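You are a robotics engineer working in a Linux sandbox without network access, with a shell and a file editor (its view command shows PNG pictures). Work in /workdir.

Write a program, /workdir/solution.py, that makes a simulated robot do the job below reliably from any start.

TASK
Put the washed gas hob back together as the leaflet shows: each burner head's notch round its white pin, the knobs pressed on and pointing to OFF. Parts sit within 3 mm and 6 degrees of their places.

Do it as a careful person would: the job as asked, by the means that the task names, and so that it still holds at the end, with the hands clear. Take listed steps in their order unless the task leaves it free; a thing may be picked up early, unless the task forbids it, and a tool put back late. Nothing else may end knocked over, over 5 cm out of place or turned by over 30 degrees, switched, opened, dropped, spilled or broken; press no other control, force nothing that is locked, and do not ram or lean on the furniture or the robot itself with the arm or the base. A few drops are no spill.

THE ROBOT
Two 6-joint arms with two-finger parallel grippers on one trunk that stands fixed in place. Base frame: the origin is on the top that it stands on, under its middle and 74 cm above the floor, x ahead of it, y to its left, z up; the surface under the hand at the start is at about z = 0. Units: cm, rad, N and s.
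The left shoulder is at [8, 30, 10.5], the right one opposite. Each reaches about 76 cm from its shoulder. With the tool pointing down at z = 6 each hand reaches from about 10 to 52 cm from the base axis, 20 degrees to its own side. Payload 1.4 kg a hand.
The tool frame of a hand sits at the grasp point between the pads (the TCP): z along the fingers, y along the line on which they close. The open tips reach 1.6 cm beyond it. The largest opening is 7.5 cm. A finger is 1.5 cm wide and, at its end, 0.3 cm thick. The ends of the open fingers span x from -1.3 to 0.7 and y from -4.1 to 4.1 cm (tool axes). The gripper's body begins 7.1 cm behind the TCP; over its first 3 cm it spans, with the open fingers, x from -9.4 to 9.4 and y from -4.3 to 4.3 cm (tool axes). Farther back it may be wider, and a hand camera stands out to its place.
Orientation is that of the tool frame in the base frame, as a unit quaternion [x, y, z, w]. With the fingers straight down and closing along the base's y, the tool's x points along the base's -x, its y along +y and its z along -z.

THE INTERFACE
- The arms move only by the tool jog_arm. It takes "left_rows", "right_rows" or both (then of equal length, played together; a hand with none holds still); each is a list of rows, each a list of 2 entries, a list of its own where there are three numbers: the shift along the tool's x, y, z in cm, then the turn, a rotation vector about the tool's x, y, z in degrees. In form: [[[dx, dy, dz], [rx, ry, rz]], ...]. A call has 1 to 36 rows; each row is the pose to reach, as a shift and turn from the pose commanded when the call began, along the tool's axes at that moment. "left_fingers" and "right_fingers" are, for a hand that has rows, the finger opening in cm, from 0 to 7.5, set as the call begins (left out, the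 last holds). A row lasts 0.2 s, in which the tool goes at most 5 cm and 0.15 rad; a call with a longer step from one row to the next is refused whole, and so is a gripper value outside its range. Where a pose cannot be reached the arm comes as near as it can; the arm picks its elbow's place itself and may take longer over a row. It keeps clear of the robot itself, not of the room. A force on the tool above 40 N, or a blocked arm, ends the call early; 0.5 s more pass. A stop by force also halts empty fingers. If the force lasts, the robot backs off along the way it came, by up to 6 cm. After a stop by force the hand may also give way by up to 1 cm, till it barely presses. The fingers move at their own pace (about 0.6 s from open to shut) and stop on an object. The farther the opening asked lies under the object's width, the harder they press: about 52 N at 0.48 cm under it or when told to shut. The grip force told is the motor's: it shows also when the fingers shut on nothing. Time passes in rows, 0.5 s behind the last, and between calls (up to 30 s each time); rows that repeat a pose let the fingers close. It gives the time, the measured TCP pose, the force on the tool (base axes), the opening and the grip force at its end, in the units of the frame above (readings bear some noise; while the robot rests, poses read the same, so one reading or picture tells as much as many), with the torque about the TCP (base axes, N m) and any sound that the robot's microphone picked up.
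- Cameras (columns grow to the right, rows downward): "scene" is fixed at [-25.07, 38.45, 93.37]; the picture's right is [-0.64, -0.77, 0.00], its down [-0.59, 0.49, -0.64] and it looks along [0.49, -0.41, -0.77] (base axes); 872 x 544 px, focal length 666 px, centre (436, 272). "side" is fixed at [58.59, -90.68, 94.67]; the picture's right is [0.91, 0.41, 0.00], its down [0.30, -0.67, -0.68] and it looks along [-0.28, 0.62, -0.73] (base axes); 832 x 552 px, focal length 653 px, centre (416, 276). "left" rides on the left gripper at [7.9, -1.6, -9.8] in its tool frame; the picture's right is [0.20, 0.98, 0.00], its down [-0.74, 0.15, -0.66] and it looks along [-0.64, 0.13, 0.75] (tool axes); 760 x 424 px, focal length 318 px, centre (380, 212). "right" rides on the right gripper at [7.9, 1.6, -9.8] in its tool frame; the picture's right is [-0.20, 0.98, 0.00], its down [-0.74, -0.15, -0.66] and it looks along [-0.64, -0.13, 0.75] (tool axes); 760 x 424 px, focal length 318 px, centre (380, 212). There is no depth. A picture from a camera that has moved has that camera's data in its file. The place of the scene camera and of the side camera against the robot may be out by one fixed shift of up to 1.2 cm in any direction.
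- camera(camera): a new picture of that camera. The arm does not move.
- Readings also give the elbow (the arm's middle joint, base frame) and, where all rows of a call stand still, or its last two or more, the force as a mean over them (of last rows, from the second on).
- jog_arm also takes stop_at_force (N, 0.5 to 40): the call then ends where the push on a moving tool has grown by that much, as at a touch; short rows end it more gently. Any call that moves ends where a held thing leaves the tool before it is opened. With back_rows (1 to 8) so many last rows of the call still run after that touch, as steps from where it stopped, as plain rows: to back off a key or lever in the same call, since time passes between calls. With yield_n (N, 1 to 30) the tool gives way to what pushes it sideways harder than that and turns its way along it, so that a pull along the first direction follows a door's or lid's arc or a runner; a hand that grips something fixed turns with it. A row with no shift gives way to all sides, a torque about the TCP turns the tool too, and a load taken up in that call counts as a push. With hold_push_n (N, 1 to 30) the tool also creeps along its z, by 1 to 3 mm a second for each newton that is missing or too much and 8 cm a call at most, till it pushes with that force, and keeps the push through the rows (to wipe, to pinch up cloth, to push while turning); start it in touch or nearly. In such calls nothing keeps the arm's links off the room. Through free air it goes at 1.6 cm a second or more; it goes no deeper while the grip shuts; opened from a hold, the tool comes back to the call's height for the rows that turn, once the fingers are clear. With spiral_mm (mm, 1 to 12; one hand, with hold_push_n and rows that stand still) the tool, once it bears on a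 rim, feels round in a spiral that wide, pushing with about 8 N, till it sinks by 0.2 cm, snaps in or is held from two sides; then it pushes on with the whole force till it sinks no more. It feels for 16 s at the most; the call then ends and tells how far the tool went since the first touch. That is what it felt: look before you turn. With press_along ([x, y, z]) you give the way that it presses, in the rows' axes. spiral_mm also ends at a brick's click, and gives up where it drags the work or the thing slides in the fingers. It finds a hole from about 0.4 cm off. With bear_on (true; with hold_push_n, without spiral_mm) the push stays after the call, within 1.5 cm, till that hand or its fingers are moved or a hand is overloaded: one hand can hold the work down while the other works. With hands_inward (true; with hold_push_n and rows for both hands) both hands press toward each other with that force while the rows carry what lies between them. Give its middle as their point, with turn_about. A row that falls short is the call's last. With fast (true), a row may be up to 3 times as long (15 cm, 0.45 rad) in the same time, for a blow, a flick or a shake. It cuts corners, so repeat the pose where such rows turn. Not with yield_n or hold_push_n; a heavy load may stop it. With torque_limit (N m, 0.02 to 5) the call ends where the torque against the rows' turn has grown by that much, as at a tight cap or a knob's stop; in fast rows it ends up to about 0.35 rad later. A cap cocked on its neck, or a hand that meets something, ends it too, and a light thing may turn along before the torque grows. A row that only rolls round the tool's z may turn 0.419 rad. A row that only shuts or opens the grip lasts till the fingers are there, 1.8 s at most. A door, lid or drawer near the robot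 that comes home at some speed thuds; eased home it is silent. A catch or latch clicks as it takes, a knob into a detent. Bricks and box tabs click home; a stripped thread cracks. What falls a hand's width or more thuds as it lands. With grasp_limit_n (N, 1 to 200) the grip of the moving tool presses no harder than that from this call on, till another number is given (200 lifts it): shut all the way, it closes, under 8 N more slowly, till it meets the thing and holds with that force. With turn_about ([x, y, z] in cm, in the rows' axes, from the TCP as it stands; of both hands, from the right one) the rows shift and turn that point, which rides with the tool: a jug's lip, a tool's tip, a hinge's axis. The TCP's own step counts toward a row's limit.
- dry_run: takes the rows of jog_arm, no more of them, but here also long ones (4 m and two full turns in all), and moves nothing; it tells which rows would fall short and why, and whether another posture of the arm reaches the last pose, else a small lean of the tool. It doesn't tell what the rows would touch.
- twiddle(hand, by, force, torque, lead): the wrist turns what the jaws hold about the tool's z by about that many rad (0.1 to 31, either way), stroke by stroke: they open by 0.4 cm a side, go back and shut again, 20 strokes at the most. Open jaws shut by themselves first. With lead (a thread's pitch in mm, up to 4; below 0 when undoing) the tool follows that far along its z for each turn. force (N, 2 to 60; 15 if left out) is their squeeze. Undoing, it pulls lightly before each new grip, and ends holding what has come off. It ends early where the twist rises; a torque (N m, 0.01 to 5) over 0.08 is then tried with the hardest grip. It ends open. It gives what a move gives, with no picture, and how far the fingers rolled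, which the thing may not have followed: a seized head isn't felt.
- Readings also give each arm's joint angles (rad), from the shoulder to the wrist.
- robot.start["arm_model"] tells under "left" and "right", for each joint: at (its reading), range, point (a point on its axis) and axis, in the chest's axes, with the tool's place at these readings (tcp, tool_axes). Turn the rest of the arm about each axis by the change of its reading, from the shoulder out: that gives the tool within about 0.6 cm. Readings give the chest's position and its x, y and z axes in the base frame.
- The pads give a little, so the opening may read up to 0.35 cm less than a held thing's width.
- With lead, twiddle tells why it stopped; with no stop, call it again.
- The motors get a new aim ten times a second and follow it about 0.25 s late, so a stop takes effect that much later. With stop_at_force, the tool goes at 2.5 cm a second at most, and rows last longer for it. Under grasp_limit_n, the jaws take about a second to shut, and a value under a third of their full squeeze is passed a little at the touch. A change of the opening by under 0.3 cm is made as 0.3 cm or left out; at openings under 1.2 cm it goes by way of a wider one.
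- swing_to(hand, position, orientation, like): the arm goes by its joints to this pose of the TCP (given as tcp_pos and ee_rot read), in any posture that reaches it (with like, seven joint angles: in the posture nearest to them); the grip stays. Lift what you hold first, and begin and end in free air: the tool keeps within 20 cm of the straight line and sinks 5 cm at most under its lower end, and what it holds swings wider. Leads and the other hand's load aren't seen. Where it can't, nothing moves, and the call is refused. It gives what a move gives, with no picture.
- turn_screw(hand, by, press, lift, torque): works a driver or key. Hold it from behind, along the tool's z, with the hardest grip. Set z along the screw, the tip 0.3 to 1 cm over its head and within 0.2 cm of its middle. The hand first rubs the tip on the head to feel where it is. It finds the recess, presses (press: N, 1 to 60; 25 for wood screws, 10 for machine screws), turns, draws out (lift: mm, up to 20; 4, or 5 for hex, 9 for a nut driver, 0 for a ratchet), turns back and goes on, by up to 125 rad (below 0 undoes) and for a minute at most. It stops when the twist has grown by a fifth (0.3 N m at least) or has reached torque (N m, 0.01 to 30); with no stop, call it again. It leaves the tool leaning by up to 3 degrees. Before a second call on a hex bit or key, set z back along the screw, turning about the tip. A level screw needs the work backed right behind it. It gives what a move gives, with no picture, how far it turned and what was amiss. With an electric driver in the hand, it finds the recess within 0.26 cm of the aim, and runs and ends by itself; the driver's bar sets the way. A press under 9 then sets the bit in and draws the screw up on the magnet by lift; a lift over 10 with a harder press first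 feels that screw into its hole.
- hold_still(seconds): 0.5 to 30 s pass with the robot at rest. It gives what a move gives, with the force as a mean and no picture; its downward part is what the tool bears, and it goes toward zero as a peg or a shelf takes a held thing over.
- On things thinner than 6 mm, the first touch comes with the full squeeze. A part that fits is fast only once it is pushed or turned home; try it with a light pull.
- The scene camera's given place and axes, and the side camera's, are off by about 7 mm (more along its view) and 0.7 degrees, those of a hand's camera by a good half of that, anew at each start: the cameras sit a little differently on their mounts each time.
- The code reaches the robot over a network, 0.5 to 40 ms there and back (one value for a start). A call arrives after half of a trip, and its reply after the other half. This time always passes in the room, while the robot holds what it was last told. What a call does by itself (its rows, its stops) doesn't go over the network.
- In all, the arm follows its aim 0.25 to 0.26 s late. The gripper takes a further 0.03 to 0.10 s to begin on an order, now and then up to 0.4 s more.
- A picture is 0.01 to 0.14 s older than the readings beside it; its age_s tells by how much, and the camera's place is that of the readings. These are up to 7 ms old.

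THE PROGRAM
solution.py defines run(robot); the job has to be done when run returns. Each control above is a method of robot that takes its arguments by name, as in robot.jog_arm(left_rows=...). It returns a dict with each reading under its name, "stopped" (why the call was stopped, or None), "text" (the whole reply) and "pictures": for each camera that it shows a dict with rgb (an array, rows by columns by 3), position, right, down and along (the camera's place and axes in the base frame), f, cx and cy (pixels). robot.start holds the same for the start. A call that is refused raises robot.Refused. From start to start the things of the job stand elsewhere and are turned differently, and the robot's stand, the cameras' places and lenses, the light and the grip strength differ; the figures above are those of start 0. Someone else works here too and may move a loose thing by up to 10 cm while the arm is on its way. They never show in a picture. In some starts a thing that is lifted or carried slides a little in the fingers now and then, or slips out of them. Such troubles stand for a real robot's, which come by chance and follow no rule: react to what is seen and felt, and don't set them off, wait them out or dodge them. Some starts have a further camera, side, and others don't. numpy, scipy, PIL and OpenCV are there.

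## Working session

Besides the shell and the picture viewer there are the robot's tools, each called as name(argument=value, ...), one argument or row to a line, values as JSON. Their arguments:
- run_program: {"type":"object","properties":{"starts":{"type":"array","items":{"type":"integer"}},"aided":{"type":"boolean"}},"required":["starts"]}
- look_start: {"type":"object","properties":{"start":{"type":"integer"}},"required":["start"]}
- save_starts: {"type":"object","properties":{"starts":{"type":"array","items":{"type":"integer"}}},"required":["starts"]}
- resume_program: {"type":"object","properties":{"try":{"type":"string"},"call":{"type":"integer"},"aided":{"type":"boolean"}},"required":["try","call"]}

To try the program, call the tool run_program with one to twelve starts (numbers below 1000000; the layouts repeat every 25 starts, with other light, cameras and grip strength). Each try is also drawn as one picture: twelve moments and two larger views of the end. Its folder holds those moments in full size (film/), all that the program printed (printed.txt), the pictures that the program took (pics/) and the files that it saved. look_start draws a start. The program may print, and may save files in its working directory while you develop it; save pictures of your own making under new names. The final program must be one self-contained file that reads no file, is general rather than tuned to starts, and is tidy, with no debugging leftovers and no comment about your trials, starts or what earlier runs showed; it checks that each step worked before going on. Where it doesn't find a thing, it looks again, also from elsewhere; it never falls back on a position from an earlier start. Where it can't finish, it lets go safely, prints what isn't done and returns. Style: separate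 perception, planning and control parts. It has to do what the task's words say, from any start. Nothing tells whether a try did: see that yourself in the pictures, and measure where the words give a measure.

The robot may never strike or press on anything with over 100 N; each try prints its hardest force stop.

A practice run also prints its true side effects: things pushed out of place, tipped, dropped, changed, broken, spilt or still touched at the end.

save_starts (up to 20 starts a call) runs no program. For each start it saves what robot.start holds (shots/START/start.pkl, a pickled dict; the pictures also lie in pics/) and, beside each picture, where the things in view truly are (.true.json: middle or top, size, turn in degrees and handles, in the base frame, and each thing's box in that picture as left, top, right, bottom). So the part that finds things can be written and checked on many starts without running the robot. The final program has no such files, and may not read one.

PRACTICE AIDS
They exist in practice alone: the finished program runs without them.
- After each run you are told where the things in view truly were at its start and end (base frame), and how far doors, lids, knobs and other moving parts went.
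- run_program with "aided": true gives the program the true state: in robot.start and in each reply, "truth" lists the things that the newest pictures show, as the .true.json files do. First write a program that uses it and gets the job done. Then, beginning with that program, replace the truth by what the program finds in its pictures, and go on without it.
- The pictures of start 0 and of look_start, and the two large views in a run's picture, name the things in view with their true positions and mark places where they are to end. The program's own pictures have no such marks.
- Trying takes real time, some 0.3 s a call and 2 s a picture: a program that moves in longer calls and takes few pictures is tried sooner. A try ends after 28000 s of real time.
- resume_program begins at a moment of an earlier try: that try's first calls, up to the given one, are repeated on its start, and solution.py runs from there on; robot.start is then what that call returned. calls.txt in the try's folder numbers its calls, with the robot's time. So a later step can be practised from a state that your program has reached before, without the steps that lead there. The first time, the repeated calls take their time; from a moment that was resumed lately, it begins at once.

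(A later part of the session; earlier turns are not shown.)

```bash
cd /workdir/runs; ls -la 018_start0 019_start13 019_start12 019_start16 | head -60; for s in 12 13 16 19 20 22; do echo == $s; tail -2 019_start$s/trace.txt | cut -c1-150; tail -3 019_start$s/calls.txt 2>/dev/null| cut -c1-200; cat 019_start$s/printed.txt 2>/dev/null | tail -3; done; free -m; cat /sys/fs/cgroup/memory.max /sys/fs/cgroup/memory.events /sys/fs/cgroup/memory.peak 2>/dev/null; nproc; df -h /workdir /tmp
```

```text
018_start0:
total 3044
drwxr-xr-x  4 agent agent    4096 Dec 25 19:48 .
drwxr-xr-x 51 agent agent    4096 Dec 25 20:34 ..
-rw-r--r--  1 agent agent   12772 Jan  1  1970 calls.txt
-rw-r--r--  1 agent agent 1271088 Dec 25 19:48 dry.pkl
drwxr-xr-x  2 agent agent    4096 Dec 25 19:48 film
-rw-r--r--  1 agent agent 1701382 Jan  1  1970 film.png
drwxr-xr-x  2 agent agent    4096 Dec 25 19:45 pics
-rw-r--r--  1 agent agent       0 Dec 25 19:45 printed.txt
-rw-r--r--  1 agent agent  105764 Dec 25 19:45 solution.py

019_start12:
total 152
drwxr-xr-x  4 agent agent   4096 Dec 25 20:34 .
drwxr-xr-x 51 agent agent   4096 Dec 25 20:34 ..
drwxr-xr-x  2 agent agent  12288 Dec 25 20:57 .link
drwxr-xr-x  2 agent agent   4096 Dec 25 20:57 pics
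-rw-r--r--  1 agent agent      0 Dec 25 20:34 printed.txt
-rw-r--r--  1 agent agent 117528 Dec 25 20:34 solution.py
-rw-r--r--  1 agent agent   8374 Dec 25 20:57 trace.txt

019_start13:
total 1704
drwxr-xr-x  4 agent agent    4096 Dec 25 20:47 .
drwxr-xr-x 51 agent agent    4096 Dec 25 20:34 ..
-rw-r--r--  1 agent agent    2041 Jan  1  1970 calls.txt
drwxr-xr-x  2 agent agent    4096 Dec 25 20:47 film
-rw-r--r--  1 agent agent 1596381 Jan  1  1970 film.png
drwxr-xr-x  2 agent agent    4096 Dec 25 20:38 pics
-rw-r--r--  1 agent agent       0 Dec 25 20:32 printed.txt
-rw-r--r--  1 agent agent  117528 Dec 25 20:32 solution.py
-rw-r--r--  1 agent agent    6116 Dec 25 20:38 trace.txt

019_start16:
total 1800
drwxr-xr-x  4 agent agent    4096 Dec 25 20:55 .
drwxr-xr-x 51 agent agent    4096 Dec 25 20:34 ..
-rw-r--r--  1 agent agent    2392 Jan  1  1970 calls.txt
drwxr-xr-x  2 agent agent    4096 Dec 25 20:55 film
-rw-r--r--  1 agent agent 1695737 Jan  1  1970 film.png
drwxr-xr-x  2 agent agent    4096 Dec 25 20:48 pics
-rw-r--r--  1 agent agent       0 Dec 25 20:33 printed.txt
-rw-r--r--  1 agent agent  117528 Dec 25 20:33 solution.py
-rw-r--r--  1 agent agent    7350 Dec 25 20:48 trace.txt
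== 12
[1354 c140 p43 t301]   watch large burner head sc 0.89 n 155 sur 5.1 (19.90 26.47 0.41 | -0.3 1.3 -140.1) in tool (0.93 -0.02 2.35 | -
[1362 c143 p44 t309]   watch large burner head sc 0.89 n 157 sur 4.1 (19.80 26.49 0.36 | -0.3 1.3 -140.0) in tool (1.12 0.07 2.62 | -1
== 13
[388 c111 p35 t181]   held vs plan (-0.03 -0.02 0.04 | -0.1 0.2 -0.4) width 5.64
[388 c111 p35 t181] put down 1 [[ 26. -54.]]
111 180.6 s camera
112 181.2 s dry_run
113 186.7 s jog_arm
== 16
[930 c127 p38 t221] === serve the small burner head
[943 c131 p39 t234]     hob sc 0.88 n 721 sur 1.0
129 229.8 s jog_arm
130 233.5 s jog_arm
131 233.9 s camera
== 19
[1432 c168 p52 t348]   watch large burner cap sc 0.70 n 86 sur 1.7 (33.33 -67.29 0.08 | -0.6 0.3 0.1) in tool (0.44 -0.05 1.89 | -
[1439 c171 p53 t352]   watch large burner cap sc 0.71 n 86 sur 1.6 (33.31 -67.33 0.10 | -0.7 0.3 0.0) in tool (0.61 -0.03 1.86 | -
== 20
[1505 c207 p63 t409]     hob sc 0.75 n 264 sur 1.4
[1505 c207 p63 t409]     measure sc 0.64 n 86 sur 0.5 (-0.03 0.00 -0.02 | 0.2 -0.1 -0.0)
== 22
[1501 c204 p62 t386] === serve the small burner cap
[1502 c204 p62 t386] engage left [-0.17  0.3   0.05  1.58  0.48  1.25] [ 0.34 -0.4  -0.31]
               total        used        free      shared  buff/cache   available
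Mem:            3987         390        3581          13         257        3597
Swap:              0           0           0
2
Filesystem      Size  Used Avail Use% Mounted on
/dev/vda        252G  4.2G   77G   6% /
/dev/vda        252G  4.2G   77G   6% /
```

```bash
cd /workdir/dev; cat p7_plan.py
```

```text
# ======================================================================================
# Planning: clearances, paths, grasps and places to look from
# ======================================================================================

LEAFLET, BACKDROP = (Shape([Block([(x, y, z) for y in ends for x, z in ((12.5, -5), (36, -5), (36, 22), (29, 22))])])
                     for ends in ((-31, 29), (-150, 150)))
WALL = Shape([Block.box((WALL_AT, 60), (-150, 150), (-5, 90)), Block.box((WALL_AT - 2.3, 60), (-150, 150), (9, 13))])
TALLEST = 6.3


def finger_spheres(opening):
    """Spheres (x, y, z, radius) in the tool's frame that outline both fingers."""
    levels, rows = np.array(FINGER_LEVELS[::-1]), []
    for z in (FINGER_TIP - 0.13, 0.2, -1.4, -3.3, -5.3):
        back, front, outer = (np.interp(z, levels[:, 0], levels[:, k]) for k in (1, 2, 4))
        rows += [(x, sign * (opening / 2 + outer - 0.13), z, 0.13)
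                 for x in np.linspace(back + 0.13, front - 0.13, 3) for sign in (1, -1)]
    return np.array(rows)


def load_spheres(kind, held):
    """Spheres in the tool's frame that outline a held part."""
    a = np.linspace(0, 2 * np.pi, 16, endpoint=False)
    low = {"head": HEAD_BOTTOM, "cap": CAP_BOTTOM}.get(kind.family, 0)
    rings = ((kind.radius, low), (kind.radius, kind.height), (kind.radius / 2, 0))
    points = np.concatenate([np.c_[r * np.cos(a), r * np.sin(a), 0 * a + z] for r, z in rings])
    return np.c_[apply(held, points), np.zeros(len(points))]


class Planner:
    """Plans for one arm among obstacles, each a shape with its pose."""

    PALM_SPHERES = np.array([(x, y, -9.4, 3.0) for x in (-7, -2) for y in (-3.5, 0, 3.5)]
                            + [(8.5, 1.2, -10.8, 3.1), (8.5, -1.2, -10.8, 3.1), (4, 0, -13, 2.4)])
    MARGIN = 2.0

    def __init__(self, arm, obstacles, opening=7.5, load=None):
        self.arm, self.obstacles, self.opening = arm, obstacles, opening
        self.load = np.zeros((0, 4)) if load is None else load_spheres(*load)
        self.spheres = np.r_[finger_spheres(opening), self.PALM_SPHERES, self.load]

    def distance(self, points):
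        """From each point to the nearest obstacle or the table."""
        return np.min([points[..., 2]] + [shape.distance(T, points) for shape, T in self.obstacles], axis=0)

    def clearances(self, q):
        """How far the arm and its load stay from the obstacles, from the table and from the robot itself."""
        links, radii = link_spheres(self.arm.links(q))
        points = np.concatenate([carried(self.arm.tool(q), self.spheres), links], -2)
        radii = np.r_[self.spheres[:, 3], radii]
        return ((self.distance(points) - radii).min(-1), (points[..., 2] - radii).min(-1),
                self.arm.leeway(q, self.opening, self.load))

    def rate(self, T, least=0.12):
        """What it costs to hold the tool at these poses: more the tighter it gets, and inf if it can't be done."""
        q, stretch = self.arm.solve(T)
        room = self.arm.room(q)
        able = (stretch > 0.7) & (room > 0.06)
        cost = np.full(able.shape, np.inf)
        if able.any():
            clear, height, own = self.clearances(q[able])
            clear = np.where(clear < height - 1e-6, clear, np.maximum(clear, 3))
            soft = 2 * np.exp(-clear / 0.6) + 6 * np.exp(-own / 0.8) + 2 * np.exp(-room[able] / 0.1)
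            soft += 3 * np.exp(-stretch[able] / 2.5) + 0.05 * np.square(q[able][:, 4:]).sum(1)
            cost[able] = np.where((clear > least) & (height > 0.05) & (own > 0), soft, np.inf)
        return cost

    def _vias(self, start, goal):
        """Postures to pass through, each with what it costs: raised ones, and dearer ones strewn round both ends."""
        vias = []
        for like, out, up in itertools.product((start, goal, (start + goal) / 2), range(12, 37, 6), range(21, 38, 4)):
            shoulder, elbow, stretch = self.arm.bend(out, up)
            pitch = like[1:4].sum() - shoulder - elbow
            kept = min(pitch, self.arm.high[3] - 0.1)
            if stretch > 2:
                vias.append([like[0], shoulder, elbow, kept, *like[4:], 0.02 * up + 2 * (pitch - kept)])
        strewn = np.random.default_rng(0).normal((0, -0.15, -0.1, 0, 0, 0), (0.15, 0.2, 0.2, 0.25, 0.2, 0.3), (40, 6))
        vias = np.r_[vias, np.c_[np.r_[start + strewn, goal + strewn], np.ones(80)]]
        vias = vias[(self.arm.room(vias[:, :6]) > 0.05) & (vias[:, 2] > -1.1)]
        return vias[:, :6], vias[:, 6]

    def path(self, start, goal):
        """Postures to pass through in straight joint moves, or None. It keeps low, yet above whatever may lie about."""
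        ends = np.array([start, goal])
        tips, (clear, height, own) = self.arm.tool(ends)[:, :3, 3], self.clearances(ends)

        def allowed(q):
            offsets = self.arm.tool(q)[:, None, :3, 3] - tips
            away, aside = norm(offsets), np.maximum(norm(offsets[..., :2]) - 3, 0)
            needs = (np.minimum(self.MARGIN, (clear - 0.2 + 0.15 * away).min(1)),
                     np.minimum(TALLEST + 1, (height - 0.5 + 0.35 * aside).min(1)),
                     np.minimum(1.2, (own - 0.3 + 0.1 * away).min(1)))
            return np.all(np.greater_equal(self.clearances(q), needs), axis=0)

        @functools.cache
        def free(i, j):
            return allowed(np.linspace(nodes[i], nodes[j], int(np.abs(nodes[j] - nodes[i]).max() / 0.035) + 2)).all()

        vias, tolls = self._vias(start, goal)
        usable = allowed(vias)
        nodes = np.r_[ends, vias[usable]]
        costs = norm((nodes[:, None] - nodes) * (1, 1, 1, 0.4, 0.3, 0.2)) + np.r_[0.1, 0.1, tolls[usable]]
        for _ in range(600):
            route, before = [1], dijkstra(costs, indices=0, return_predecessors=True)[1]
            if before[1] < 0:
                break
            while route[0]:
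                route.insert(0, before[route[0]])
            blocked = [leg for leg in zip(route, route[1:]) if not free(*leg)]
            if not blocked:
                return nodes[route[1:]]
            costs[tuple(zip(*blocked))] = np.inf
        return None

    def lookouts(self):
        """Postures from which the hand's camera overlooks the table."""
        grid = itertools.product(range(-135, 136, 15), (17, 23, 30, 37, 45), (12, 17, 24), (-15, 0, 15, 30), range(-90, 91, 45))
        azimuth, out, z, lean, aside = np.array(list(grid), float).T
        at = self.arm.base + np.c_[out * np.cos(rad(azimuth)), out * np.sin(rad(azimuth)), z]
        q, stretch = self.arm.solve(poses(at, tool_axes(rad(azimuth + aside), rad(lean))))
        q = q[(stretch > 3) & (self.arm.room(q) > 0.12)]
        clear, height, own = self.clearances(q)
        return q[(clear > 3.5) & (height > TALLEST + 3) & (own > 2)]


def prospect(cameras, points):
    """How well each of these hand camera poses shows each point, from 0 to 1, fingers allowed for."""
    sight = points - cameras[:, None, :3, 3]
    right, down, along = np.moveaxis(sight @ cameras[:, :3, :3], -1, 0)
    framed = (np.abs(right) < along) & (down > -0.58 * along) & (down < 0.55 * along)
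    framed &= (down < 0.03 * along) | (np.abs(right) > 0.6 * along)
    return framed * np.clip((-sight[..., 2] / norm(sight) - 0.35) / 0.3, 0, 1) * np.minimum(1, 30 / norm(sight))


class Hold:
    """A way to hold a part: the tool's pose in the part's frame, and what speaks against it.

    The fingers shut across `heading` on the upright line through `at`, and reach down to the height `tip`.
    """

    def __init__(self, at, heading, lean, tip, width, opening, cost, seats=True):
        axes = tool_axes(heading, rad(lean))
        corners = np.array([(x, 0, FINGER_TIP) for x in FINGER_LEVELS[0][1:3]]) @ axes.T
        contact = axes @ (0.07 + 0.35 * np.clip(lean / 20, -1, 1), 0, FINGER_TIP)
        self.tool = pose((at[0] - contact[0], at[1] - contact[1], tip - corners[:, 2].min()), axes)
        self.width, self.opening, self.cost = width, opening, cost + ((lean - 5) / 28) ** 2
        self.seating_cost = (max(0, lean - 25) / 10) ** 2 if seats else np.inf


def holds(kind):
    """All ways to hold a kind of part. The dearer ones open less, or take it higher, for where there is little room."""
    leans, family, R = range(-30, 41, 5), kind.family, kind.radius
    if family == "ring":
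        return [Hold((0, side * (R - 0.12)), 0, lean, 0.55, 0.24, 2.2, 0) for side in (1, -1) for lean in leans]
    if family == "cap":
        return [Hold((0, 0), 0, lean, 0.62, 2 * R, min(7.5, 2 * R + gap), cost)
                for gap, cost in ((2, 0), (0.9, 1.5)) for lean in leans]
    if family == "head":
        return [Hold((0, 0), rad(180 + aside + back), lean, tip, 2 * R, min(7.5, 2 * R + gap),
                     cost + (aside / 70) ** 2 + back / 180)
                for gap, tip, cost in ((2, 1.35, 0), (0.9, 1.75, 2)) for aside in range(-56, 57, 8) for back in (0, 180)
                for lean in leans]
    if family == "knob":
        ways = ((0, 1.7, 3.1, 0), (0, 2.0, 2.1, 1.5), (0.7, 2.0, 2.1, 3), (-0.7, 2.0, 2.1, 3))
        return ([Hold((along, 0), heading, lean, tip, 1.1, opening, cost)
                 for along, tip, opening, cost in ways for heading in (0, np.pi) for lean in leans]
                + [Hold((0, 0), rad(heading), lean, 0.4, 3.45, 5.2, 3, False) for heading in range(0, 360, 15) for lean in leans])
    return [Hold((out, 0), rad(back + askew), lean, 4.9, 0.73, 2.8, (out - 3.2) / 2 + abs(askew) / 4 + (back == 0) / 4)
            for out in (3.2, 5.2) for back in (0, 180) for askew in (0, -12, 12, -24, 24) for lean in range(-25, 61, 5)]


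def symmetries(kind):
    """The turns about its axis that leave a part as it is."""
    return poses(np.zeros(3), turns(2, np.arange(0, 2 * np.pi - 1e-6, kind.period or rad(10))))


HOLDS = {kind: holds(kind) for kind in KINDS}


def rate_holds(arm, obstacles, kind, T, rise, chosen=None):
    """For each hold of a part at T: the least cost of it there and `rise` above, and the part's pose that gives it."""
    options, frames = HOLDS[kind], T @ symmetries(kind)
    chosen = np.ones(len(options), bool) if chosen is None else chosen
    costs = np.full((len(options), len(frames)), np.inf)
    for opening in {hold.opening for hold in options}:
        rows = np.flatnonzero(chosen & [hold.opening == opening for hold in options])
        if len(rows):
            planner = Planner(arm, obstacles, opening)
            tools = frames @ np.array([options[i].tool for i in rows])[:, None]
            raised = poses(tools[..., :3, 3] + rise * T[:3, 2], tools[..., :3, :3])
            costs[rows] = planner.rate(tools) + planner.rate(raised)
    return costs.min(1), frames[costs.argmin(1)]



class Seat:
    """A part's place on the hob."""

    # For each family: the heights it is carried to and lined up at, that of the rim it has to pass, the one under
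    # which it is in, and the degrees it is canted by on the way in (below 0 if it goes round the rim, not into it).
    ENTRIES = {"ring": (4.4, 1.1, 0.44, 0.25, -3), "head": (2.8, 1.7, 1.17, 0.3, 6), "cap": (2.4, 1.15, 0.66, 0.42, 6),
               "support": (6.3, 2.4, 1.73, 0.5, -2.5), "knob": (2.8, 1.5, 1.0, 0.45, 0)}

    def __init__(self, name, kind, at, z=0.0, yaw=0.0):
        self.name, self.kind, self.pose = name, kind, flat(*at, z, rad(yaw))
        self.high, self.low, self.rim, self.entered, self.cant = self.ENTRIES[kind.family]

    def fits(self, off):
        """Whether a part that is off its place by this pose sits right. All but a support are centred by their seat."""
        return (norm(off[:2, 3]) < (0.22 if self.kind is SUPPORT else 0.3) and -0.35 < off[2, 3] < 0.22
                and tilt_of(off) < rad(2.4 if self.kind.radius > 5 else 4.5) and abs(yaw_of(off)) < rad(4))

    def settled(self, off):
        """Where in its seat a part most likely lies that is seen to be off it by this pose."""
        return flat(*off[:2, 3] * (0.8 if self.kind is SUPPORT else 0.3), 0, yaw_of(off))

    def way_in(self, heading):
        """Poses, from the seat, that work a part in though it is a few millimetres off.

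        It comes down canted and to one side, so that its lower edge dips past the rim. It is drawn across till
        that edge meets the wall, which centres it, and is then righted.
        """
        along = turn((0, 0, heading))[:, 0]
        stages = ((-0.3, self.low, 1), (-0.3, self.rim - 0.1, 1), (0.55, self.rim - 0.3, 1), (0.3, 0.1, 0.3), (0, -0.15, 0))
        return np.array([pose(aside * along + z * UP, turn(np.cross(UP, along) * rad(self.cant) * share))
                         for aside, z, share in stages])


STEPS = [[Seat(f"the {size} burner's spill ring", RING, at) for size, at in BURNERS.items()],
         *([Seat(f"the {size} burner head", HEADS[size], at, CUP_TOP - HEAD_BOTTOM, 180)] for size, at in BURNERS.items()),
         *([Seat(f"the {size} burner cap", CAPS[size], at, 3.07)] for size, at in BURNERS.items()),
         [Seat(f"the {size} burner's pan support", SUPPORT, at, yaw=45) for size, at in BURNERS.items()],
         [Seat(f"the {side} knob", KNOB, at, 0.27) for side, at in zip(("left", "right"), SPINDLES)]]
PICK_RISE = 4.0


def parked(hand):
    """The posture in which an arm waits, drawn in and turned outwards."""
    return np.array([rad(40) * np.sign(hand.nominal.base[1]), -0.7, 0.62, 1.35, 0, 0])


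def obstacles(scene, hand, without=None):
    """What a hand has to keep clear of while the other arm waits."""
    waiting = [(scene.arm(other).body(parked(other)), np.eye(4)) for other in scene.hands.values() if other is not hand]
    return scene.things(without) + waiting + [(LEAFLET, scene.hob.pose), (WALL, scene.hob.pose), (MAST, np.eye(4))]


def planner_for(scene, hand, opening=None, without=None):
    load = (hand.load, hand.held) if hand.load else None
    return Planner(scene.arm(hand), obstacles(scene, hand, without), hand.opening if opening is None else opening, load)


def outlooks(scene, hand):
    """Postures from which a hand overlooks the table, and its camera's poses there."""
    arm = scene.arm(hand)
    postures = Planner(arm, obstacles(scene, hand) + [(BACKDROP, scene.hob.pose)]).lookouts()
    return postures, arm.tool(postures) @ hand.mount


def exposure(scene, camera, part):
    """The share of a part's rim that nothing known hides from a camera."""
    a = np.linspace(0, 2 * np.pi, 12, endpoint=False)
    rays = apply(part.pose, np.c_[np.cos(a), np.sin(a), 0 * a] * part.kind.radius + 0.3 * UP) - camera[:3, 3]
    return np.all([shape.entry(T, camera[:3, 3], rays) > 1 for shape, T in scene.things(part)], axis=0).mean()


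def close_looks(scene, part, busy):
    """Hands and postures to look at a part from close by, the best first. `busy` is the hand last in use."""
    heading, lean, short, z = np.array(list(itertools.product(rad(range(0, 360, 20)), rad(range(-20, 41, 10)),
                                                              (0, 3.5), (9, 11.5)))).T
    at = part.pose[:3, 3] + np.c_[-short * np.cos(heading), -short * np.sin(heading), z]
    tools, options = poses(at, tool_axes(heading, lean)), []
    for hand in scene.hands.values():
        planner, cameras = planner_for(scene, hand, 7.5), tools @ hand.mount
        postures = planner.arm.solve(tools)[0]
        costs = planner.rate(tools, least=1.5) + (hand is not busy) + 0.15 * norm(postures - hand.q) + 0.3 * z
        costs[prospect(cameras, part.pose[None, :3, 3])[:, 0] < 0.9] = np.inf
        options += [(costs[i] + 6 * (1 - exposure(scene, cameras[i], part)), hand, postures[i])
                    for i in np.argsort(costs)[:25] if np.isfinite(costs[i])]
    return [option[1:] for option in sorted(options, key=lambda option: option[0])]


class Grasp:
    """A plan to take a part that lies at `origin` with a hold, and to bring it to `goal`."""

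    def __init__(self, hand, hold, origin, goal, cost):
        self.hand, self.hold, self.origin, self.goal, self.cost = hand, hold, origin, goal, cost


class Ratings:
    """What all holds of a part cost for a hand, with the part at one place."""

    def __init__(self, scene, hand, part, T, rise, chosen=None):
        self.hand, self.holds = hand, HOLDS[part.kind]
        self.costs, self.frames = rate_holds(scene.arm(hand), obstacles(scene, hand, part), part.kind, T, rise, chosen)
        self.able = np.isfinite(self.costs)

    @classmethod
    def at_seat(cls, scene, hand, part, seat, chosen=None):
        ratings = cls(scene, hand, part, scene.hob.pose @ seat.pose, seat.high, chosen)
        ratings.costs += [hold.seating_cost for hold in ratings.holds]
        ratings.able = np.isfinite(ratings.costs)
        return ratings

    def best(self, count):
        """Marks the cheapest holds."""
        costs = self.costs + [hold.cost for hold in self.holds]
        return self.able & (costs <= np.sort(costs)[:count][-1])

    def towards(self, there, failed=()):
        """The best grasp from here to there. Tool poses like those that have `failed` cost more."""
        costs = self.costs + there.costs + [hold.cost for hold in self.holds]
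        tools = np.array([self.frames, there.frames]) @ np.array([hold.tool for hold in self.holds])
        for hand, T in failed:
            if hand is self.hand:
                costs += 3 * np.exp(-np.square((tools - T)[..., :3, :] * (2, 2, 2, 0.3)).sum((2, 3))).sum(0)
        i = costs.argmin()
        return Grasp(self.hand, self.holds[i], self.frames[i], there.frames[i], costs[i])


def plan_direct(scene, part, seats, busy, failed):
    """The best grasp that brings a part straight to one of the seats, and that seat."""
    options = []
    for hand in scene.hands.values():
        here = Ratings(scene, hand, part, part.pose, PICK_RISE)
        for seat in seats:
            options.append((here.towards(Ratings.at_seat(scene, hand, part, seat, here.able), failed), seat))
    return min(options, key=lambda option: option[0].cost + 0.4 * (option[0].hand is not busy))


def free_spots(scene, kind, hands, near, without=None):
    """Bare spots on the table that these hands reach at ease, the best first."""
    spots = np.array(list(itertools.product(np.arange(14, 50, 3.0), np.arange(-60, 61, 3.0), [0.5])))
    room = np.min([shape.distance(T, spots) for shape, T in obstacles(scene, hands[0], without)], axis=0) - kind.radius
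    strain = np.mean([np.square((norm(spots - hand.nominal.base) - 31) / 7) for hand in hands], axis=0)
    rank = np.where(room > 2.5, strain + 6 / np.maximum(room, 1) + norm(spots - near) / 30, np.inf)
    while np.isfinite(rank.min()):
        spot, bare = spots[rank.argmin()], scene.is_bare(spots[rank.argmin()], kind.radius + 1.5)
        rank[norm(spots - spot) < (7 if bare else 1)] = np.inf
        if bare:
            yield spot


def plan_relays(scene, part, seat, failed):
    """Grasps that bring a part to a spot on the table from which it can go to its seat, each with the cost of both."""
    kind, hands = part.kind, list(scene.hands.values())
    takes = [Ratings(scene, hand, part, part.pose, PICK_RISE) for hand in hands]
    sets = [Ratings.at_seat(scene, hand, part, seat) for hand in hands]
    first, last = (min(ratings, key=lambda each: each.costs.min()) for ratings in (takes, sets))
    for spot in itertools.islice(free_spots(scene, kind, [first.hand, last.hand], part.pose[:3, 3], part), 8):
        options = []
        for yaw in np.arange(0, kind.period or 1e-3, rad(30)):
            T = flat(*spot[:2], 0, yaw)
            there = first.towards(Ratings(scene, first.hand, part, T, PICK_RISE, first.best(60)), failed)
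            onward = Ratings(scene, last.hand, part, T, PICK_RISE, last.best(60)).towards(last)
            options.append((there, there.cost + onward.cost))
        grasp, cost = min(options, key=lambda option: option[1])
        if np.isfinite(cost):
            yield grasp, cost


def like(kind, T, planned):
    """The pose T of a part, turned by a symmetry of the part to be as near as can be to the planned one."""
    extra = yaw_of(inv(planned) @ T)
    return T @ flat(0, 0, 0, (wrap(extra, kind.period) if kind.period else 0) - extra)
```

```bash
dmesg 2>/dev/null | grep -i -E "oom|killed" | tail -8; ps aux --sort=-rss | head -5 | cut -c1-160; cd /workdir/dev; cat p6_scene.py; cat p5_map.py
```

```text
USER       PID %CPU %MEM    VSZ   RSS TTY      STAT START   TIME COMMAND
root         1  0.5  0.3  66448 14288 ?        S<Ll 15:29   2:00 /process_api --firecracker-init --addr 0.0.0.0:2024 --max-ws-buffer-size 32768 --block-local-co
agent     1695  0.0  0.1   7112  4232 ?        R    21:16   0:00 ps aux --sort=-rss
agent      444  0.0  0.0   5996  3492 ?        Ss   15:29   0:00 bash /dev/fd/3
class HandView(View):
    """A picture of a hand's camera, which is placed by the arm's joints."""

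    def __init__(self, picture, hand):
        super().__init__(picture)
        self.owner, self.wobble = hand.side, np.r_[[0.08] * 3, [rad(0.25)] * 3]
        self.arm, self.q, self.mount, self.opening = hand.nominal, hand.q, hand.mount, hand.opening

    def place(self, errors):
        return self.arm.erring(errors).tool(self.q) @ self.mount

    def fingers(self, mount):
        return [(shape, inv(mount) @ pose((0, sign * self.opening / 2, 0))) for sign, shape in FINGERS.items()]


def fit_mount(views):
    """Where a hand's camera truly sits in the tool's frame, from the outlines of the fingers; None if they don't show."""
    told = views[0].mount

    def target(view, k):
        return Target(view.pinned(told), view.fingers(told)[k][0], lambda x: view.fingers(told @ from_twist(x))[k][1])

    targets = [target(view, k) for view in views for k in (0, 1)]
    for each in targets:
        each.view.blockers = []
    fits = [Fit(targets, [0.4] * 3 + [rad(0.3)] * 3, (*start, 0, 0, 0, 0), (10, 6, 3, 2, 2))
            for start in itertools.product((-0.4, 0, 0.4), repeat=2)]
    best = max(fits, key=lambda fit: fit.score)
    return told @ from_twist(best.x) if best.score > 0.6 else None


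def measure(view, kind, expected, across, angle, hiding=()):
    """Fits a part that is about at `expected` in the camera's frame, give or take these spreads.

    Its surroundings hide the same pieces of it wherever the fit takes it, so that it gains nothing by sinking.
    """
    pinned, hiding = view.pinned(inv(expected)), [(shape, inv(expected) @ T) for shape, T in hiding]
    turned = np.diff(kind.shape.slots[:2]) * (0, 1, -1) if kind.family == "head" else [0]
    parts = [Thing(Estimate(), kind).guess(flat(0, 0, 0, yaw), across, angle, across, angle) for yaw in turned]
    return max((Sighting(pinned, part, around=[(shape, inv(part.pose) @ T) for shape, T in hiding]) for part in parts),
               key=Sighting.merit)


def plausible(sighting, least=0.66):
    """Whether what was fitted looks like that kind of part, in outline and in colour."""
    kind, tone = sighting.thing.kind, sighting.tone()
    low, high = {"head": (0.42, 1.5), "ring": (0, 0.8)}.get(kind.family, (0, 0.55))
    return (sighting.score > least and sighting.shown > 0.4 and low < tone.mean() < high
            and tone.max() < 1.4 * tone.min() and (kind is not KNOB or sighting.agreement("mark") > 0.3))


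class Scene:
    """All that is known of the table: the hob, the parts that lie about and the parts that are in place."""

    def __init__(self):
        self.estimate, self.hands = Estimate(), {}
        self.hob, self.loose, self.placed, self.views = None, [], [], []

    def add_hand(self, hand):
        self.hands[hand.side] = hand
        self.estimate.enter(hand.side, np.zeros(9), np.r_[rad([0.6, 0.8, 0.8, 3, 2.5, 2.5]), 1.2, 1.0, 0.4])

    def arm(self, hand):
        return hand.nominal.erring(self.estimate.of(hand.side))

    def camera(self, view):
        return view.place(self.estimate.of(view.owner))

    def view(self, name, picture):
        if name in self.hands:
            view = HandView(picture, self.hands[name])
            view.blockers = view.fingers(view.mount) + [(PALM, inv(view.mount))]
        else:
            view = View(picture)
            view.owner = name
            if not len(self.estimate.index(name)):
                self.estimate.enter(name, np.zeros(6), [0.9, 0.9, 1.1] + [rad(0.6)] * 3)
        world = inv(self.camera(view))
        view.blockers += [(MAST, world)]
        view.blockers += [(self.arm(hand).body(hand.q, whole=side != name), world) for side, hand in self.hands.items()]
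        return view

    def keep(self, view):
        """Keeps a view, to tell later where the table is bare."""
        view.layers.clear()
        self.views = self.views[-24:] + [view]

    def things(self, without=None):
        """The shapes on the table with their poses."""
        things = [(part.shape, part.pose) for part in self.loose if part is not without]
        if self.hob and without is not self.hob:
            things += [(HOB.shape, self.hob.pose)] + [(shape, self.hob.pose @ T) for shape, T in self.placed]
        return things

    def hiding(self, view, without=None):
        """What may hide something in a view, with poses in the camera's frame."""
        world, hand = inv(self.camera(view)), self.hands.get(view.owner)
        things = [(shape, world @ T) for shape, T in self.things(without)]
        if hand and hand.load and without is not hand:
            things.append((hand.load.shape, inv(view.mount) @ hand.held))
        return things

    def find_hob(self, view):
        for T in Plan(view, self.camera(view), 0.4).hobs():
            hob = Thing(self.estimate, HOB).guess(T, 3.0, rad(4))
            sighting = Sighting(view, hob, start=None if view.owner in self.hands else T)
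            if sighting.score > 0.68 and sighting.shown > 0.4 and sighting.agreement("cup") > 0.6:
                sighting.accept()
                self.hob = hob
                return
            self.estimate.forget(hob)

    def sight_hob(self, view, hiding=()):
        """Finds the hob in a view, learning from it how that camera errs. None if it doesn't show well."""
        sighting = Sighting(view, self.hob, self.placed, hiding=self.hiding(view, self.hob) + list(hiding))
        if sighting.score < 0.58 or sighting.fit.count < 50 or sighting.surprise > 7:
            return None
        sighting.accept()
        return sighting

    def on_table(self, points):
        """Which of these points are where a loose part can lie: not under the hob, in the leaflet or beyond the wall."""
        x, y, _ = apply(inv(self.hob.pose), points).T
        return (x < WALL_AT - 1) & ((x < -HOB_HALF[0] - 1) | (np.abs(y) > HOB_HALF[1] + 1))

    def search(self, view, kinds):
        """Looks for parts of these kinds all over the table in a view, and adds them to the loose ones."""
        camera = self.camera(view)
        plan, hiding = Plan(view, camera, 0.25), self.hiding(view)[len(self.loose):]
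        for kind in kinds if plan.grid.size else ():
            peaks = plan.peaks(plan.circles(kind.circles, kind.shape.dark), 0.55, 40)
            spots = np.array([(*at, kind.height / 2) for _, at in peaks]).reshape(-1, 3)
            for at in spots[self.on_table(spots) & view.in_sight(apply(inv(camera), spots), hiding)][:5]:
                part = Thing(self.estimate, kind)
                sighting = examine(view, part, flat(*at[:2]), hiding)
                self.estimate.forget(part)
                if plausible(sighting):
                    self._note(part, sighting)

    def search_astray(self, view, kind, near):
        """Looks for a part that may lie askew, on the table or on the hob, within two hands' widths of a place."""
        camera, hiding, bare = self.camera(view), self.hiding(view), copy.copy(view)
        bare.blockers, found = [], []
        spots = np.array([(x, y, z) for x in range(-20, 21, 5) for y in range(-20, 21, 5) for z in (0, 5, 7.5)
                          if np.hypot(x, y) < 23]) + (*near[:2], 0)
        inside = (np.abs(apply(inv(self.hob.pose), spots)[:, :2]) - HOB_HALF).max(1)
        spots = spots[np.where(spots[:, 2] > 0, inside < 1, inside > -1)]
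        tips = [np.zeros(3)] + [turn((0, 0, rad(a)))[:, 0] * rad(tilt) for tilt in (14, 32) for a in range(0, 360, 45)]
        for spot, tip in itertools.product(spots[view.in_sight(apply(inv(camera), spots + UP))], tips):
            seen = inv(camera) @ pose(spot + UP * norm(tip) * kind.radius * (0.3 if kind.radius < 5 else 1), turn(tip))
            edges = Edges(bare, kind.shape, seen, tags=("outline", "rim", "recess"))
            if len(edges.at) > 0.6 * edges.total:
                shift, share = best_shift([edges], 3.6 * view.f / seen[2, 3])
                ray = view.rays(view.pixels(seen[None, :3, 3]) + shift)[0]
                found.append((share, camera @ pose(ray * seen[2, 3], seen[:3, :3])))
        tried = [T[:3, 3] for shape, T in self.things() if shape is kind.shape] * 3
        found = [T for share, T in sorted(found, key=lambda each: -each[0]) if share > 0.4]
        for T in itertools.islice((T for T in found if sum(norm(T[:3, 3] - at) < 2 for at in tried) < 3), 12):
            tried.append(T[:3, 3])
            part = Thing(self.estimate, kind, astray=True)
            sighting = examine(view, part, T, hiding)
            self.estimate.forget(part)
            if plausible(sighting, 0.6) and self.rests(kind, sighting.pose):
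                self._note(part, sighting)

    def rests(self, kind, T):
        """Whether a part at T would lie on something, and within nothing."""
        points = apply(T, kind.shape.samples[:, :3])
        gaps = np.min([points[:, 2]] + [shape.distance(place, points) for shape, place in self.things()], axis=0)
        twins = [place for shape, place in self.things() if shape is kind.shape and norm((place - T)[:3, 3]) < 1.5]
        return -1.2 < gaps.min() < 2.2 and not twins

    def _note(self, part, sighting):
        """Keeps a find, unless a better one has its place."""
        T = sighting.pose
        part.merit = sighting.score * min(1, sighting.shown / 0.8) ** 0.5 - 0.5 / sighting.resolution - 0.04 * part.astray
        rivals = [other for other in self.loose
                  if norm((other.pose - T)[:2, 3]) < 0.7 * (other.kind.radius + part.kind.radius)]
        if all(part.merit > other.merit for other in rivals):
            for other in rivals:
                self.remove(other)
            self.loose.append(part.near(T, 1.0))

    def add(self, kind, T, astray=False):
        """Notes a part that the robot itself has left at T."""
        part = Thing(self.estimate, kind, astray).near(T, 1.0)
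        part.merit = 1.0
        self.loose.append(part)
        return part

    def remove(self, part):
        self.loose.remove(part)
        self.estimate.forget(part)

    def parts(self, kind, merit=0.0):
        return sorted((part for part in self.loose if part.kind is kind and part.merit > merit), key=lambda part: -part.merit - part.astray)

    def sight_part(self, view, part):
        """Finds a loose part from close by, where it was or near it. None if it isn't there."""
        hiding, before = self.hiding(view, part), part.pose
        sighting = Sighting(view, part, hiding=hiding) if part.examined else None
        if not (sighting and sighting.score > 0.55 and sighting.shown > 0.3 and sighting.surprise < 4.5):
            sighting = Sighting(view, part.near(before, 1.0), hiding=hiding, tags=ROUND_TAGS)
            sighting = examine(view, part, sighting.pose, hiding)
            if not plausible(sighting, 0.6):
                part.near(before, 1.0)
                return None
        sighting.accept()
        part.merit, part.examined = max(part.merit, sighting.score), part.examined or sighting.resolution >= SHARP
        return sighting

    def sight_load(self, view):
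        """The pose in the tool's frame of the part that the view's hand holds, or None if it isn't there."""
        hand = self.hands[view.owner]
        for across, angle in ((0.15, rad(2.5)), (0.5, rad(12))):
            sighting = measure(view, hand.load, inv(view.mount) @ hand.held, across, angle, self.hiding(view, hand))
            if sighting.score > 0.35:
                return view.mount @ sighting.seen
        return None

    def is_bare(self, at, radius):
        """Whether one of the views of the table shows it bare all over this circle."""
        grid = np.stack(np.meshgrid(*[np.arange(-radius, radius, 0.4)] * 2, [0.0]), -1)[:, :, 0]
        within = norm(grid) < radius
        for view in self.views:
            points = apply(inv(self.camera(view)), grid + (*at[:2], 0))
            if view.in_sight(points[within]).mean() > 0.97 and view.f / points[..., 2].max() > 3:
                colours = np.log(view.read(view.pixels(points), view.rgb) + 30)
                detail = cv2.GaussianBlur(colours, (0, 0), 0.8) - cv2.GaussianBlur(colours, (0, 0), 3)
                if np.abs(detail[within]).max() < 0.1 and np.ptp(np.median(colours[within], axis=0)) < 0.35:
                    return True
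        return False
# ======================================================================================
# Perception: where the things are, and how the cameras and arms err
# ======================================================================================


class Estimate:
    """A Kalman filter. Each owner (a thing, an arm or a fixed camera) has some numbers in it."""

    def __init__(self):
        self.mean, self.covariance, self.owners = np.zeros(0), np.zeros((0, 0)), []

    def index(self, owner):
        return np.flatnonzero([other == owner for other in self.owners])

    def of(self, owner):
        return self.mean[self.index(owner)]

    def forget(self, owner):
        keep = np.array([other != owner for other in self.owners], bool)
        self.mean, self.covariance = self.mean[keep], self.covariance[np.ix_(keep, keep)]
        self.owners = [other for other in self.owners if other != owner]

    def enter(self, owner, mean, spread):
        self.forget(owner)
        self.mean = np.r_[self.mean, mean]
        self.covariance = block_diag(self.covariance, np.diag(np.square(spread)))
        self.owners += [owner] * len(spread)


class Thing:
    """The hob or a part. Its numbers in the estimate are its place and how it is turned from its first guess.

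    A part that has gone `astray` may lie at any height and askew; any other lies flat on the table.
    """

    def __init__(self, estimate, kind, astray=False):
        self.estimate, self.kind, self.shape, self.astray = estimate, kind, kind.shape, astray
        self.axes, self.merit, self.examined = np.eye(3), 0.0, False

    def place(self, v):
        return pose(v[:3], self.axes @ turn(v[3:]))

    @property
    def pose(self):
        return self.place(self.estimate.of(self))

    def guess(self, T, across, yaw=rad(10), height=0.02, tilt=rad(0.2)):
        """Forgets what was known of its place: it is at T, give or take these spreads."""
        self.axes = T[:3, :3]
        self.estimate.enter(self, np.r_[T[:3, 3], 0, 0, 0],
                            [across, across, height, tilt, tilt, yaw if self.kind.period else 1e-3])
        return self

    def near(self, T, across):
        """A part lies about at T."""
        if self.astray:
            return self.guess(T, across, height=1.2, tilt=rad(12))
        return self.guess(flat(*T[:2, 3], 0, yaw_of(T)), across)


class Sighting:
    """A thing fitted to a view, within what the estimate allows.

    `riders` are shapes fixed to the thing, each with its pose on it; they are fitted along with it.
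    Shapes `around` it are given likewise, but only hide it.
    `hiding` are shapes that may stand in the way, each with its pose in the camera's frame.
    The fit sets out from the pose `start` if there is one; if not, the thing is searched for.
    """

    GOOD = 0.74

    def __init__(self, view, thing, riders=(), around=(), hiding=(), tags=None, start=None):
        self.view, self.thing, estimate = view, thing, thing.estimate
        camera, own = estimate.index(view.owner), estimate.index(thing)
        self.index = np.r_[camera, own]
        mean = np.r_[estimate.mean[self.index], np.zeros(6)]

        def seen(v):
            return inv(view.place(v[:len(camera)]) @ from_twist(v[-6:])) @ thing.place(v[len(camera):-6])

        expected = seen(mean)
        slopes = np.array([twist(inv(expected) @ seen(mean + h)) for h in 1e-5 * np.eye(len(mean))]).T / 1e-5
        prior = block_diag(estimate.covariance[np.ix_(self.index, self.index)], np.diag(view.wobble ** 2))
        self.slopes, self.root = slopes[:, :-6], np.linalg.cholesky(slopes @ prior @ slopes.T)
        self.at = lambda x: expected @ from_twist(self.root @ x)
        group = [(thing.shape, np.eye(4))] + list(riders)
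        self.targets = [self._target(member, group + list(around), list(hiding), tags) for member in group]
        if start is None:
            self.fit = self._search()
        else:
            start = inv(view.place(mean[:len(camera)])) @ start
            self.fit = Fit(self.targets, np.ones(6), np.linalg.solve(self.root, twist(inv(expected) @ start)))
        self.seen, self.score, self.shown = self.at(self.fit.x), self.fit.score, self.fit.shown
        self.surprise = norm(self.fit.x)

    def _target(self, member, group, hiding, tags):
        def others(x):
            return [(other[0], self.at(x) @ other[1]) for other in group if other is not member] + hiding

        return Target(self.view, member[0], lambda x: self.at(x) @ member[1], others, tags)

    def _search(self):
        """Fits from the expected pose and then from others, each first shifted about in the picture."""
        draws, fits = np.random.default_rng(0).normal(size=(12, 6)), []
        for start in np.r_[np.zeros((1, 6)), draws]:
            edges = [target.edges(start) for target in self.targets]
            if sum(len(e.at) for e in edges) < 8:
                return Fit(self.targets, np.ones(6), start, reaches=(2,)) if not fits else max(fits, key=Fit.merit)
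            at = [np.concatenate([e.project(target.seen(start + h)) for target, e in zip(self.targets, edges)])
                  for h in np.r_[np.zeros((1, 6)), 0.01 * np.eye(6)]]
            moves = (np.array(at[1:]) - at[0]) / 0.01
            shifts = moves.mean(1)
            warp = np.sqrt(np.square(moves - shifts[:, None]).sum((0, 2)).mean())
            shift = best_shift(edges, max(3 * np.linalg.norm(shifts, 2), 4) + norm(start @ shifts))[0]
            start = start + shifts @ np.linalg.solve(shifts.T @ shifts + np.eye(2), shift)
            fits.append(Fit(self.targets, np.ones(6), start, (9, 6, 4, 3, 2, 2) if warp > 3 else (5, 3, 2, 2)))
            if fits[-1].score > self.GOOD or len(fits) > warp:
                break
        return max(fits, key=Fit.merit)

    def agreement(self, *tags):
        """How well the thing's edges of these tags are borne out."""
        edges = self.fit.edges[0]
        chosen = edges.tagged(*tags)
        return edges.agreement()[chosen].sum() / (chosen.sum() + 1)

    def merit(self):
        return self.score + self.agreement("mark", "notch") / 4

    def accept(self):
        """Lets the estimate learn from this sighting."""
        estimate = self.thing.estimate
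        gain = np.linalg.solve(self.root, self.slopes @ estimate.covariance[self.index]).T
        estimate.mean = estimate.mean + gain @ self.fit.x
        estimate.covariance = estimate.covariance + gain @ (self.fit.covariance - np.eye(6)) @ gain.T

    @property
    def resolution(self):
        """Pixels to the cm."""
        return self.view.f / self.seen[2, 3]

    def tone(self):
        """The colour of the thing's top, as a share of that of its surroundings."""
        kind, around = self.thing.kind, np.linspace(0, 2 * np.pi, 40, endpoint=False)
        (radius, z), around_it = kind.face, kind.radius + (5 if self.thing.astray else 1.6)
        colours = []
        for r, height, own in ((radius, z, []), (around_it, 0, [(kind.shape, self.seen)])):
            points = apply(self.seen, np.c_[r * np.cos(around), r * np.sin(around), 0 * around + height])
            points = points[self.view.in_sight(points, own)]
            if not len(points):
                return np.ones(3)
            colours.append(np.median(self.view.read(self.view.pixels(points), self.view.rgb), axis=0) + 1)
        return colours[0] / colours[1]

    @property
    def pose(self):
        """The thing's pose as this camera has it; the arm that took the picture errs alike nearby."""
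        return self.view.place(self.thing.estimate.of(self.view.owner)) @ self.seen


class Plan:
    """A view laid flat on level planes, to search them for outlines."""

    def __init__(self, view, camera, cell, reach=85):
        self.view, self.camera, self.cell = view, camera, cell
        xs, ys = np.arange(-30, reach, 2.0), np.arange(-reach - 20, reach + 21, 2.0)
        coarse = np.stack(np.meshgrid(xs, ys, [2.0], indexing="ij"), -1)[:, :, 0]
        sight = coarse - camera[:3, 3]
        usable = view.in_sight(apply(inv(camera), coarse.reshape(-1, 3))).reshape(coarse.shape[:2])
        usable &= -sight[..., 2] > 0.28 * norm(sight)
        self.grid = np.zeros((0, 0, 2))
        if usable.any():
            low, high = coarse[usable].min(0)[:2] - 8, coarse[usable].max(0)[:2] + 8
            self.grid = np.stack(np.meshgrid(*(np.arange(a, b, cell) for a, b in zip(low, high)), indexing="ij"), -1)
            self.grid = self.grid.astype(np.float32)
            blur = 0.35 * cell * view.f / np.quantile(norm(sight[usable]), 0.2)
            self.image = cv2.GaussianBlur(np.log(view.grey + 30), (0, 0), max(blur, 0.4))

    def edges(self, z, faint):
        """Direction towards the brighter side, and strength from 0 to 1, of the edges on the plane at z."""
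        points = apply(inv(self.camera), np.dstack([self.grid, np.full(self.grid.shape[:2], z)]))
        pixels = self.view.pixels(points)
        level = cv2.GaussianBlur(self.view.read(pixels, self.image), (0, 0), 0.6)
        gx, gy = (cv2.Sobel(level, cv2.CV_32F, *d, ksize=3) / 4 for d in ((0, 1), (1, 0)))
        size = np.hypot(gx, gy) + 1e-6
        return gx / size, gy / size, np.minimum(size / faint, 1) * (self.view.inside(pixels) & (points[..., 2] > 1))

    @staticmethod
    def facing(edges, angle, signed):
        gx, gy, strength = edges
        match = gx * np.float32(np.cos(angle)) + gy * np.float32(np.sin(angle))
        match = np.square(np.square(np.square(np.maximum(match, 0) if signed else match)))
        return cv2.dilate((match * strength).astype(np.float32), cv2.getStructuringElement(cv2.MORPH_CROSS, (3, 3)))

    def fetch(self, layer, offset):
        """For each cell, the layer's value at that offset from it."""
        i, j = np.round(np.divide(offset, self.cell))
        return cv2.warpAffine(layer, np.float32([[1, 0, -j], [0, 1, -i]]), layer.shape[::-1], flags=cv2.INTER_NEAREST)

    def circles(self, circles, signed, level=0.0):
        """For each cell, how well it is the middle of circles (radius, z of near half, z of far half, bright side)."""
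        total, count = 0, 24
        away = self.grid - self.camera[:2, 3].astype(np.float32)
        for radius, near, far, bright in circles:
            edges = [self.edges(level + z, 0.2 if signed else 0.1) for z in (near, far)]
            for a in np.arange(count) * 2 * np.pi / count:
                out = np.array([np.cos(a), np.sin(a)], np.float32)
                halves = [self.fetch(self.facing(e, a + np.pi * (bright < 0), signed), radius * out) for e in edges]
                total = total + np.where(away @ out < -radius, *halves)
        return total / (count * len(circles))

    def peaks(self, scores, least, most):
        top = (scores >= cv2.dilate(scores, np.ones((11, 11), np.uint8))) & (scores > least)
        found = sorted(zip(scores[top].tolist(), self.grid[top].tolist()), reverse=True)
        return found[:most]

    def hobs(self):
        """The likeliest poses of the hob, the best first."""
        if not self.grid.size:
            return []
        edges = self.edges(HOB_TOP, 0.1)
        burners = [self.circles([*HOB.circles, (1.9 if size == "large" else 1.3, CUP_TOP, CUP_TOP, 1),
                                 (1.4 if size == "large" else 0.8, CUP_TOP, CUP_TOP, 1)], False, HOB_TOP) for size in BURNERS]
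        found = []
        for yaw in rad(np.arange(-90, 91, 2.0)):
            axes, total = turn((0, 0, yaw))[:2, :2], 0
            for k in (0, 1):
                layer = self.facing(edges, yaw + k * np.pi / 2, False)
                along = np.linspace(-0.95, 0.95, 16)[:, None] * HOB_HALF[1 - k] * axes[:, 1 - k]
                side = sum(self.fetch(layer, offset) for offset in along) / 16
                total = total + sum(self.fetch(side, sign * HOB_HALF[k] * axes[:, k]) for sign in (1, -1))
            total = total + 2 * sum(self.fetch(layer, axes @ at) for layer, at in zip(burners, BURNERS.values()))
            found += [(score, *at, yaw) for score, at in self.peaks(total, 1.0, 2)]
        distinct = []
        for _, x, y, yaw in sorted(found, reverse=True):
            if all(np.hypot(x - T[0, 3], y - T[1, 3]) + 20 * abs(yaw - yaw_of(T)) > 3 for T in distinct):
                distinct.append(flat(x, y, HOB_TOP, yaw))
        return distinct[:5]


def likely_turns(view, kind, seen, hiding=()):
    """The turns about its own axis that lay a part's details best on the picture."""
    step = rad({"head": 2, "support": 5, "knob": 10}[kind.family])
    angles = np.arange(0, kind.period - 1e-6, step)
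    scores = []
    for angle in angles:
        agreement = Edges(view, kind.shape, seen @ flat(0, 0, 0, angle), hiding, TURNED_TAGS).measure(3).agreement(1.5)
        scores.append(agreement.sum() / (len(agreement) + 3))
    scores = np.array(scores)
    peaks = np.flatnonzero((scores >= np.roll(scores, 1)) & (scores >= np.roll(scores, -1)))
    return angles[peaks[np.argsort(-scores[peaks])[:3]]]


def examine(view, thing, T, hiding):
    """Fits a part that is about at T and turned anyhow. Returns the sighting that its guess is left at."""
    kind = thing.kind
    sighting = Sighting(view, thing.near(T, 3.0), hiding=hiding, tags=ROUND_TAGS, start=T)
    if not kind.period or sighting.score < 0.3 or kind.family == "head" and sighting.resolution < SHARP:
        return sighting
    options = [sighting.pose @ flat(0, 0, 0, angle) for angle in likely_turns(view, kind, sighting.seen, hiding)]
    trials = [Sighting(view, thing.near(option, 3.0), hiding=hiding, start=option) for option in options]
    best = int(np.argmax([trial.merit() for trial in trials]))
    thing.near(options[best], 3.0)
    return trials[best]
```

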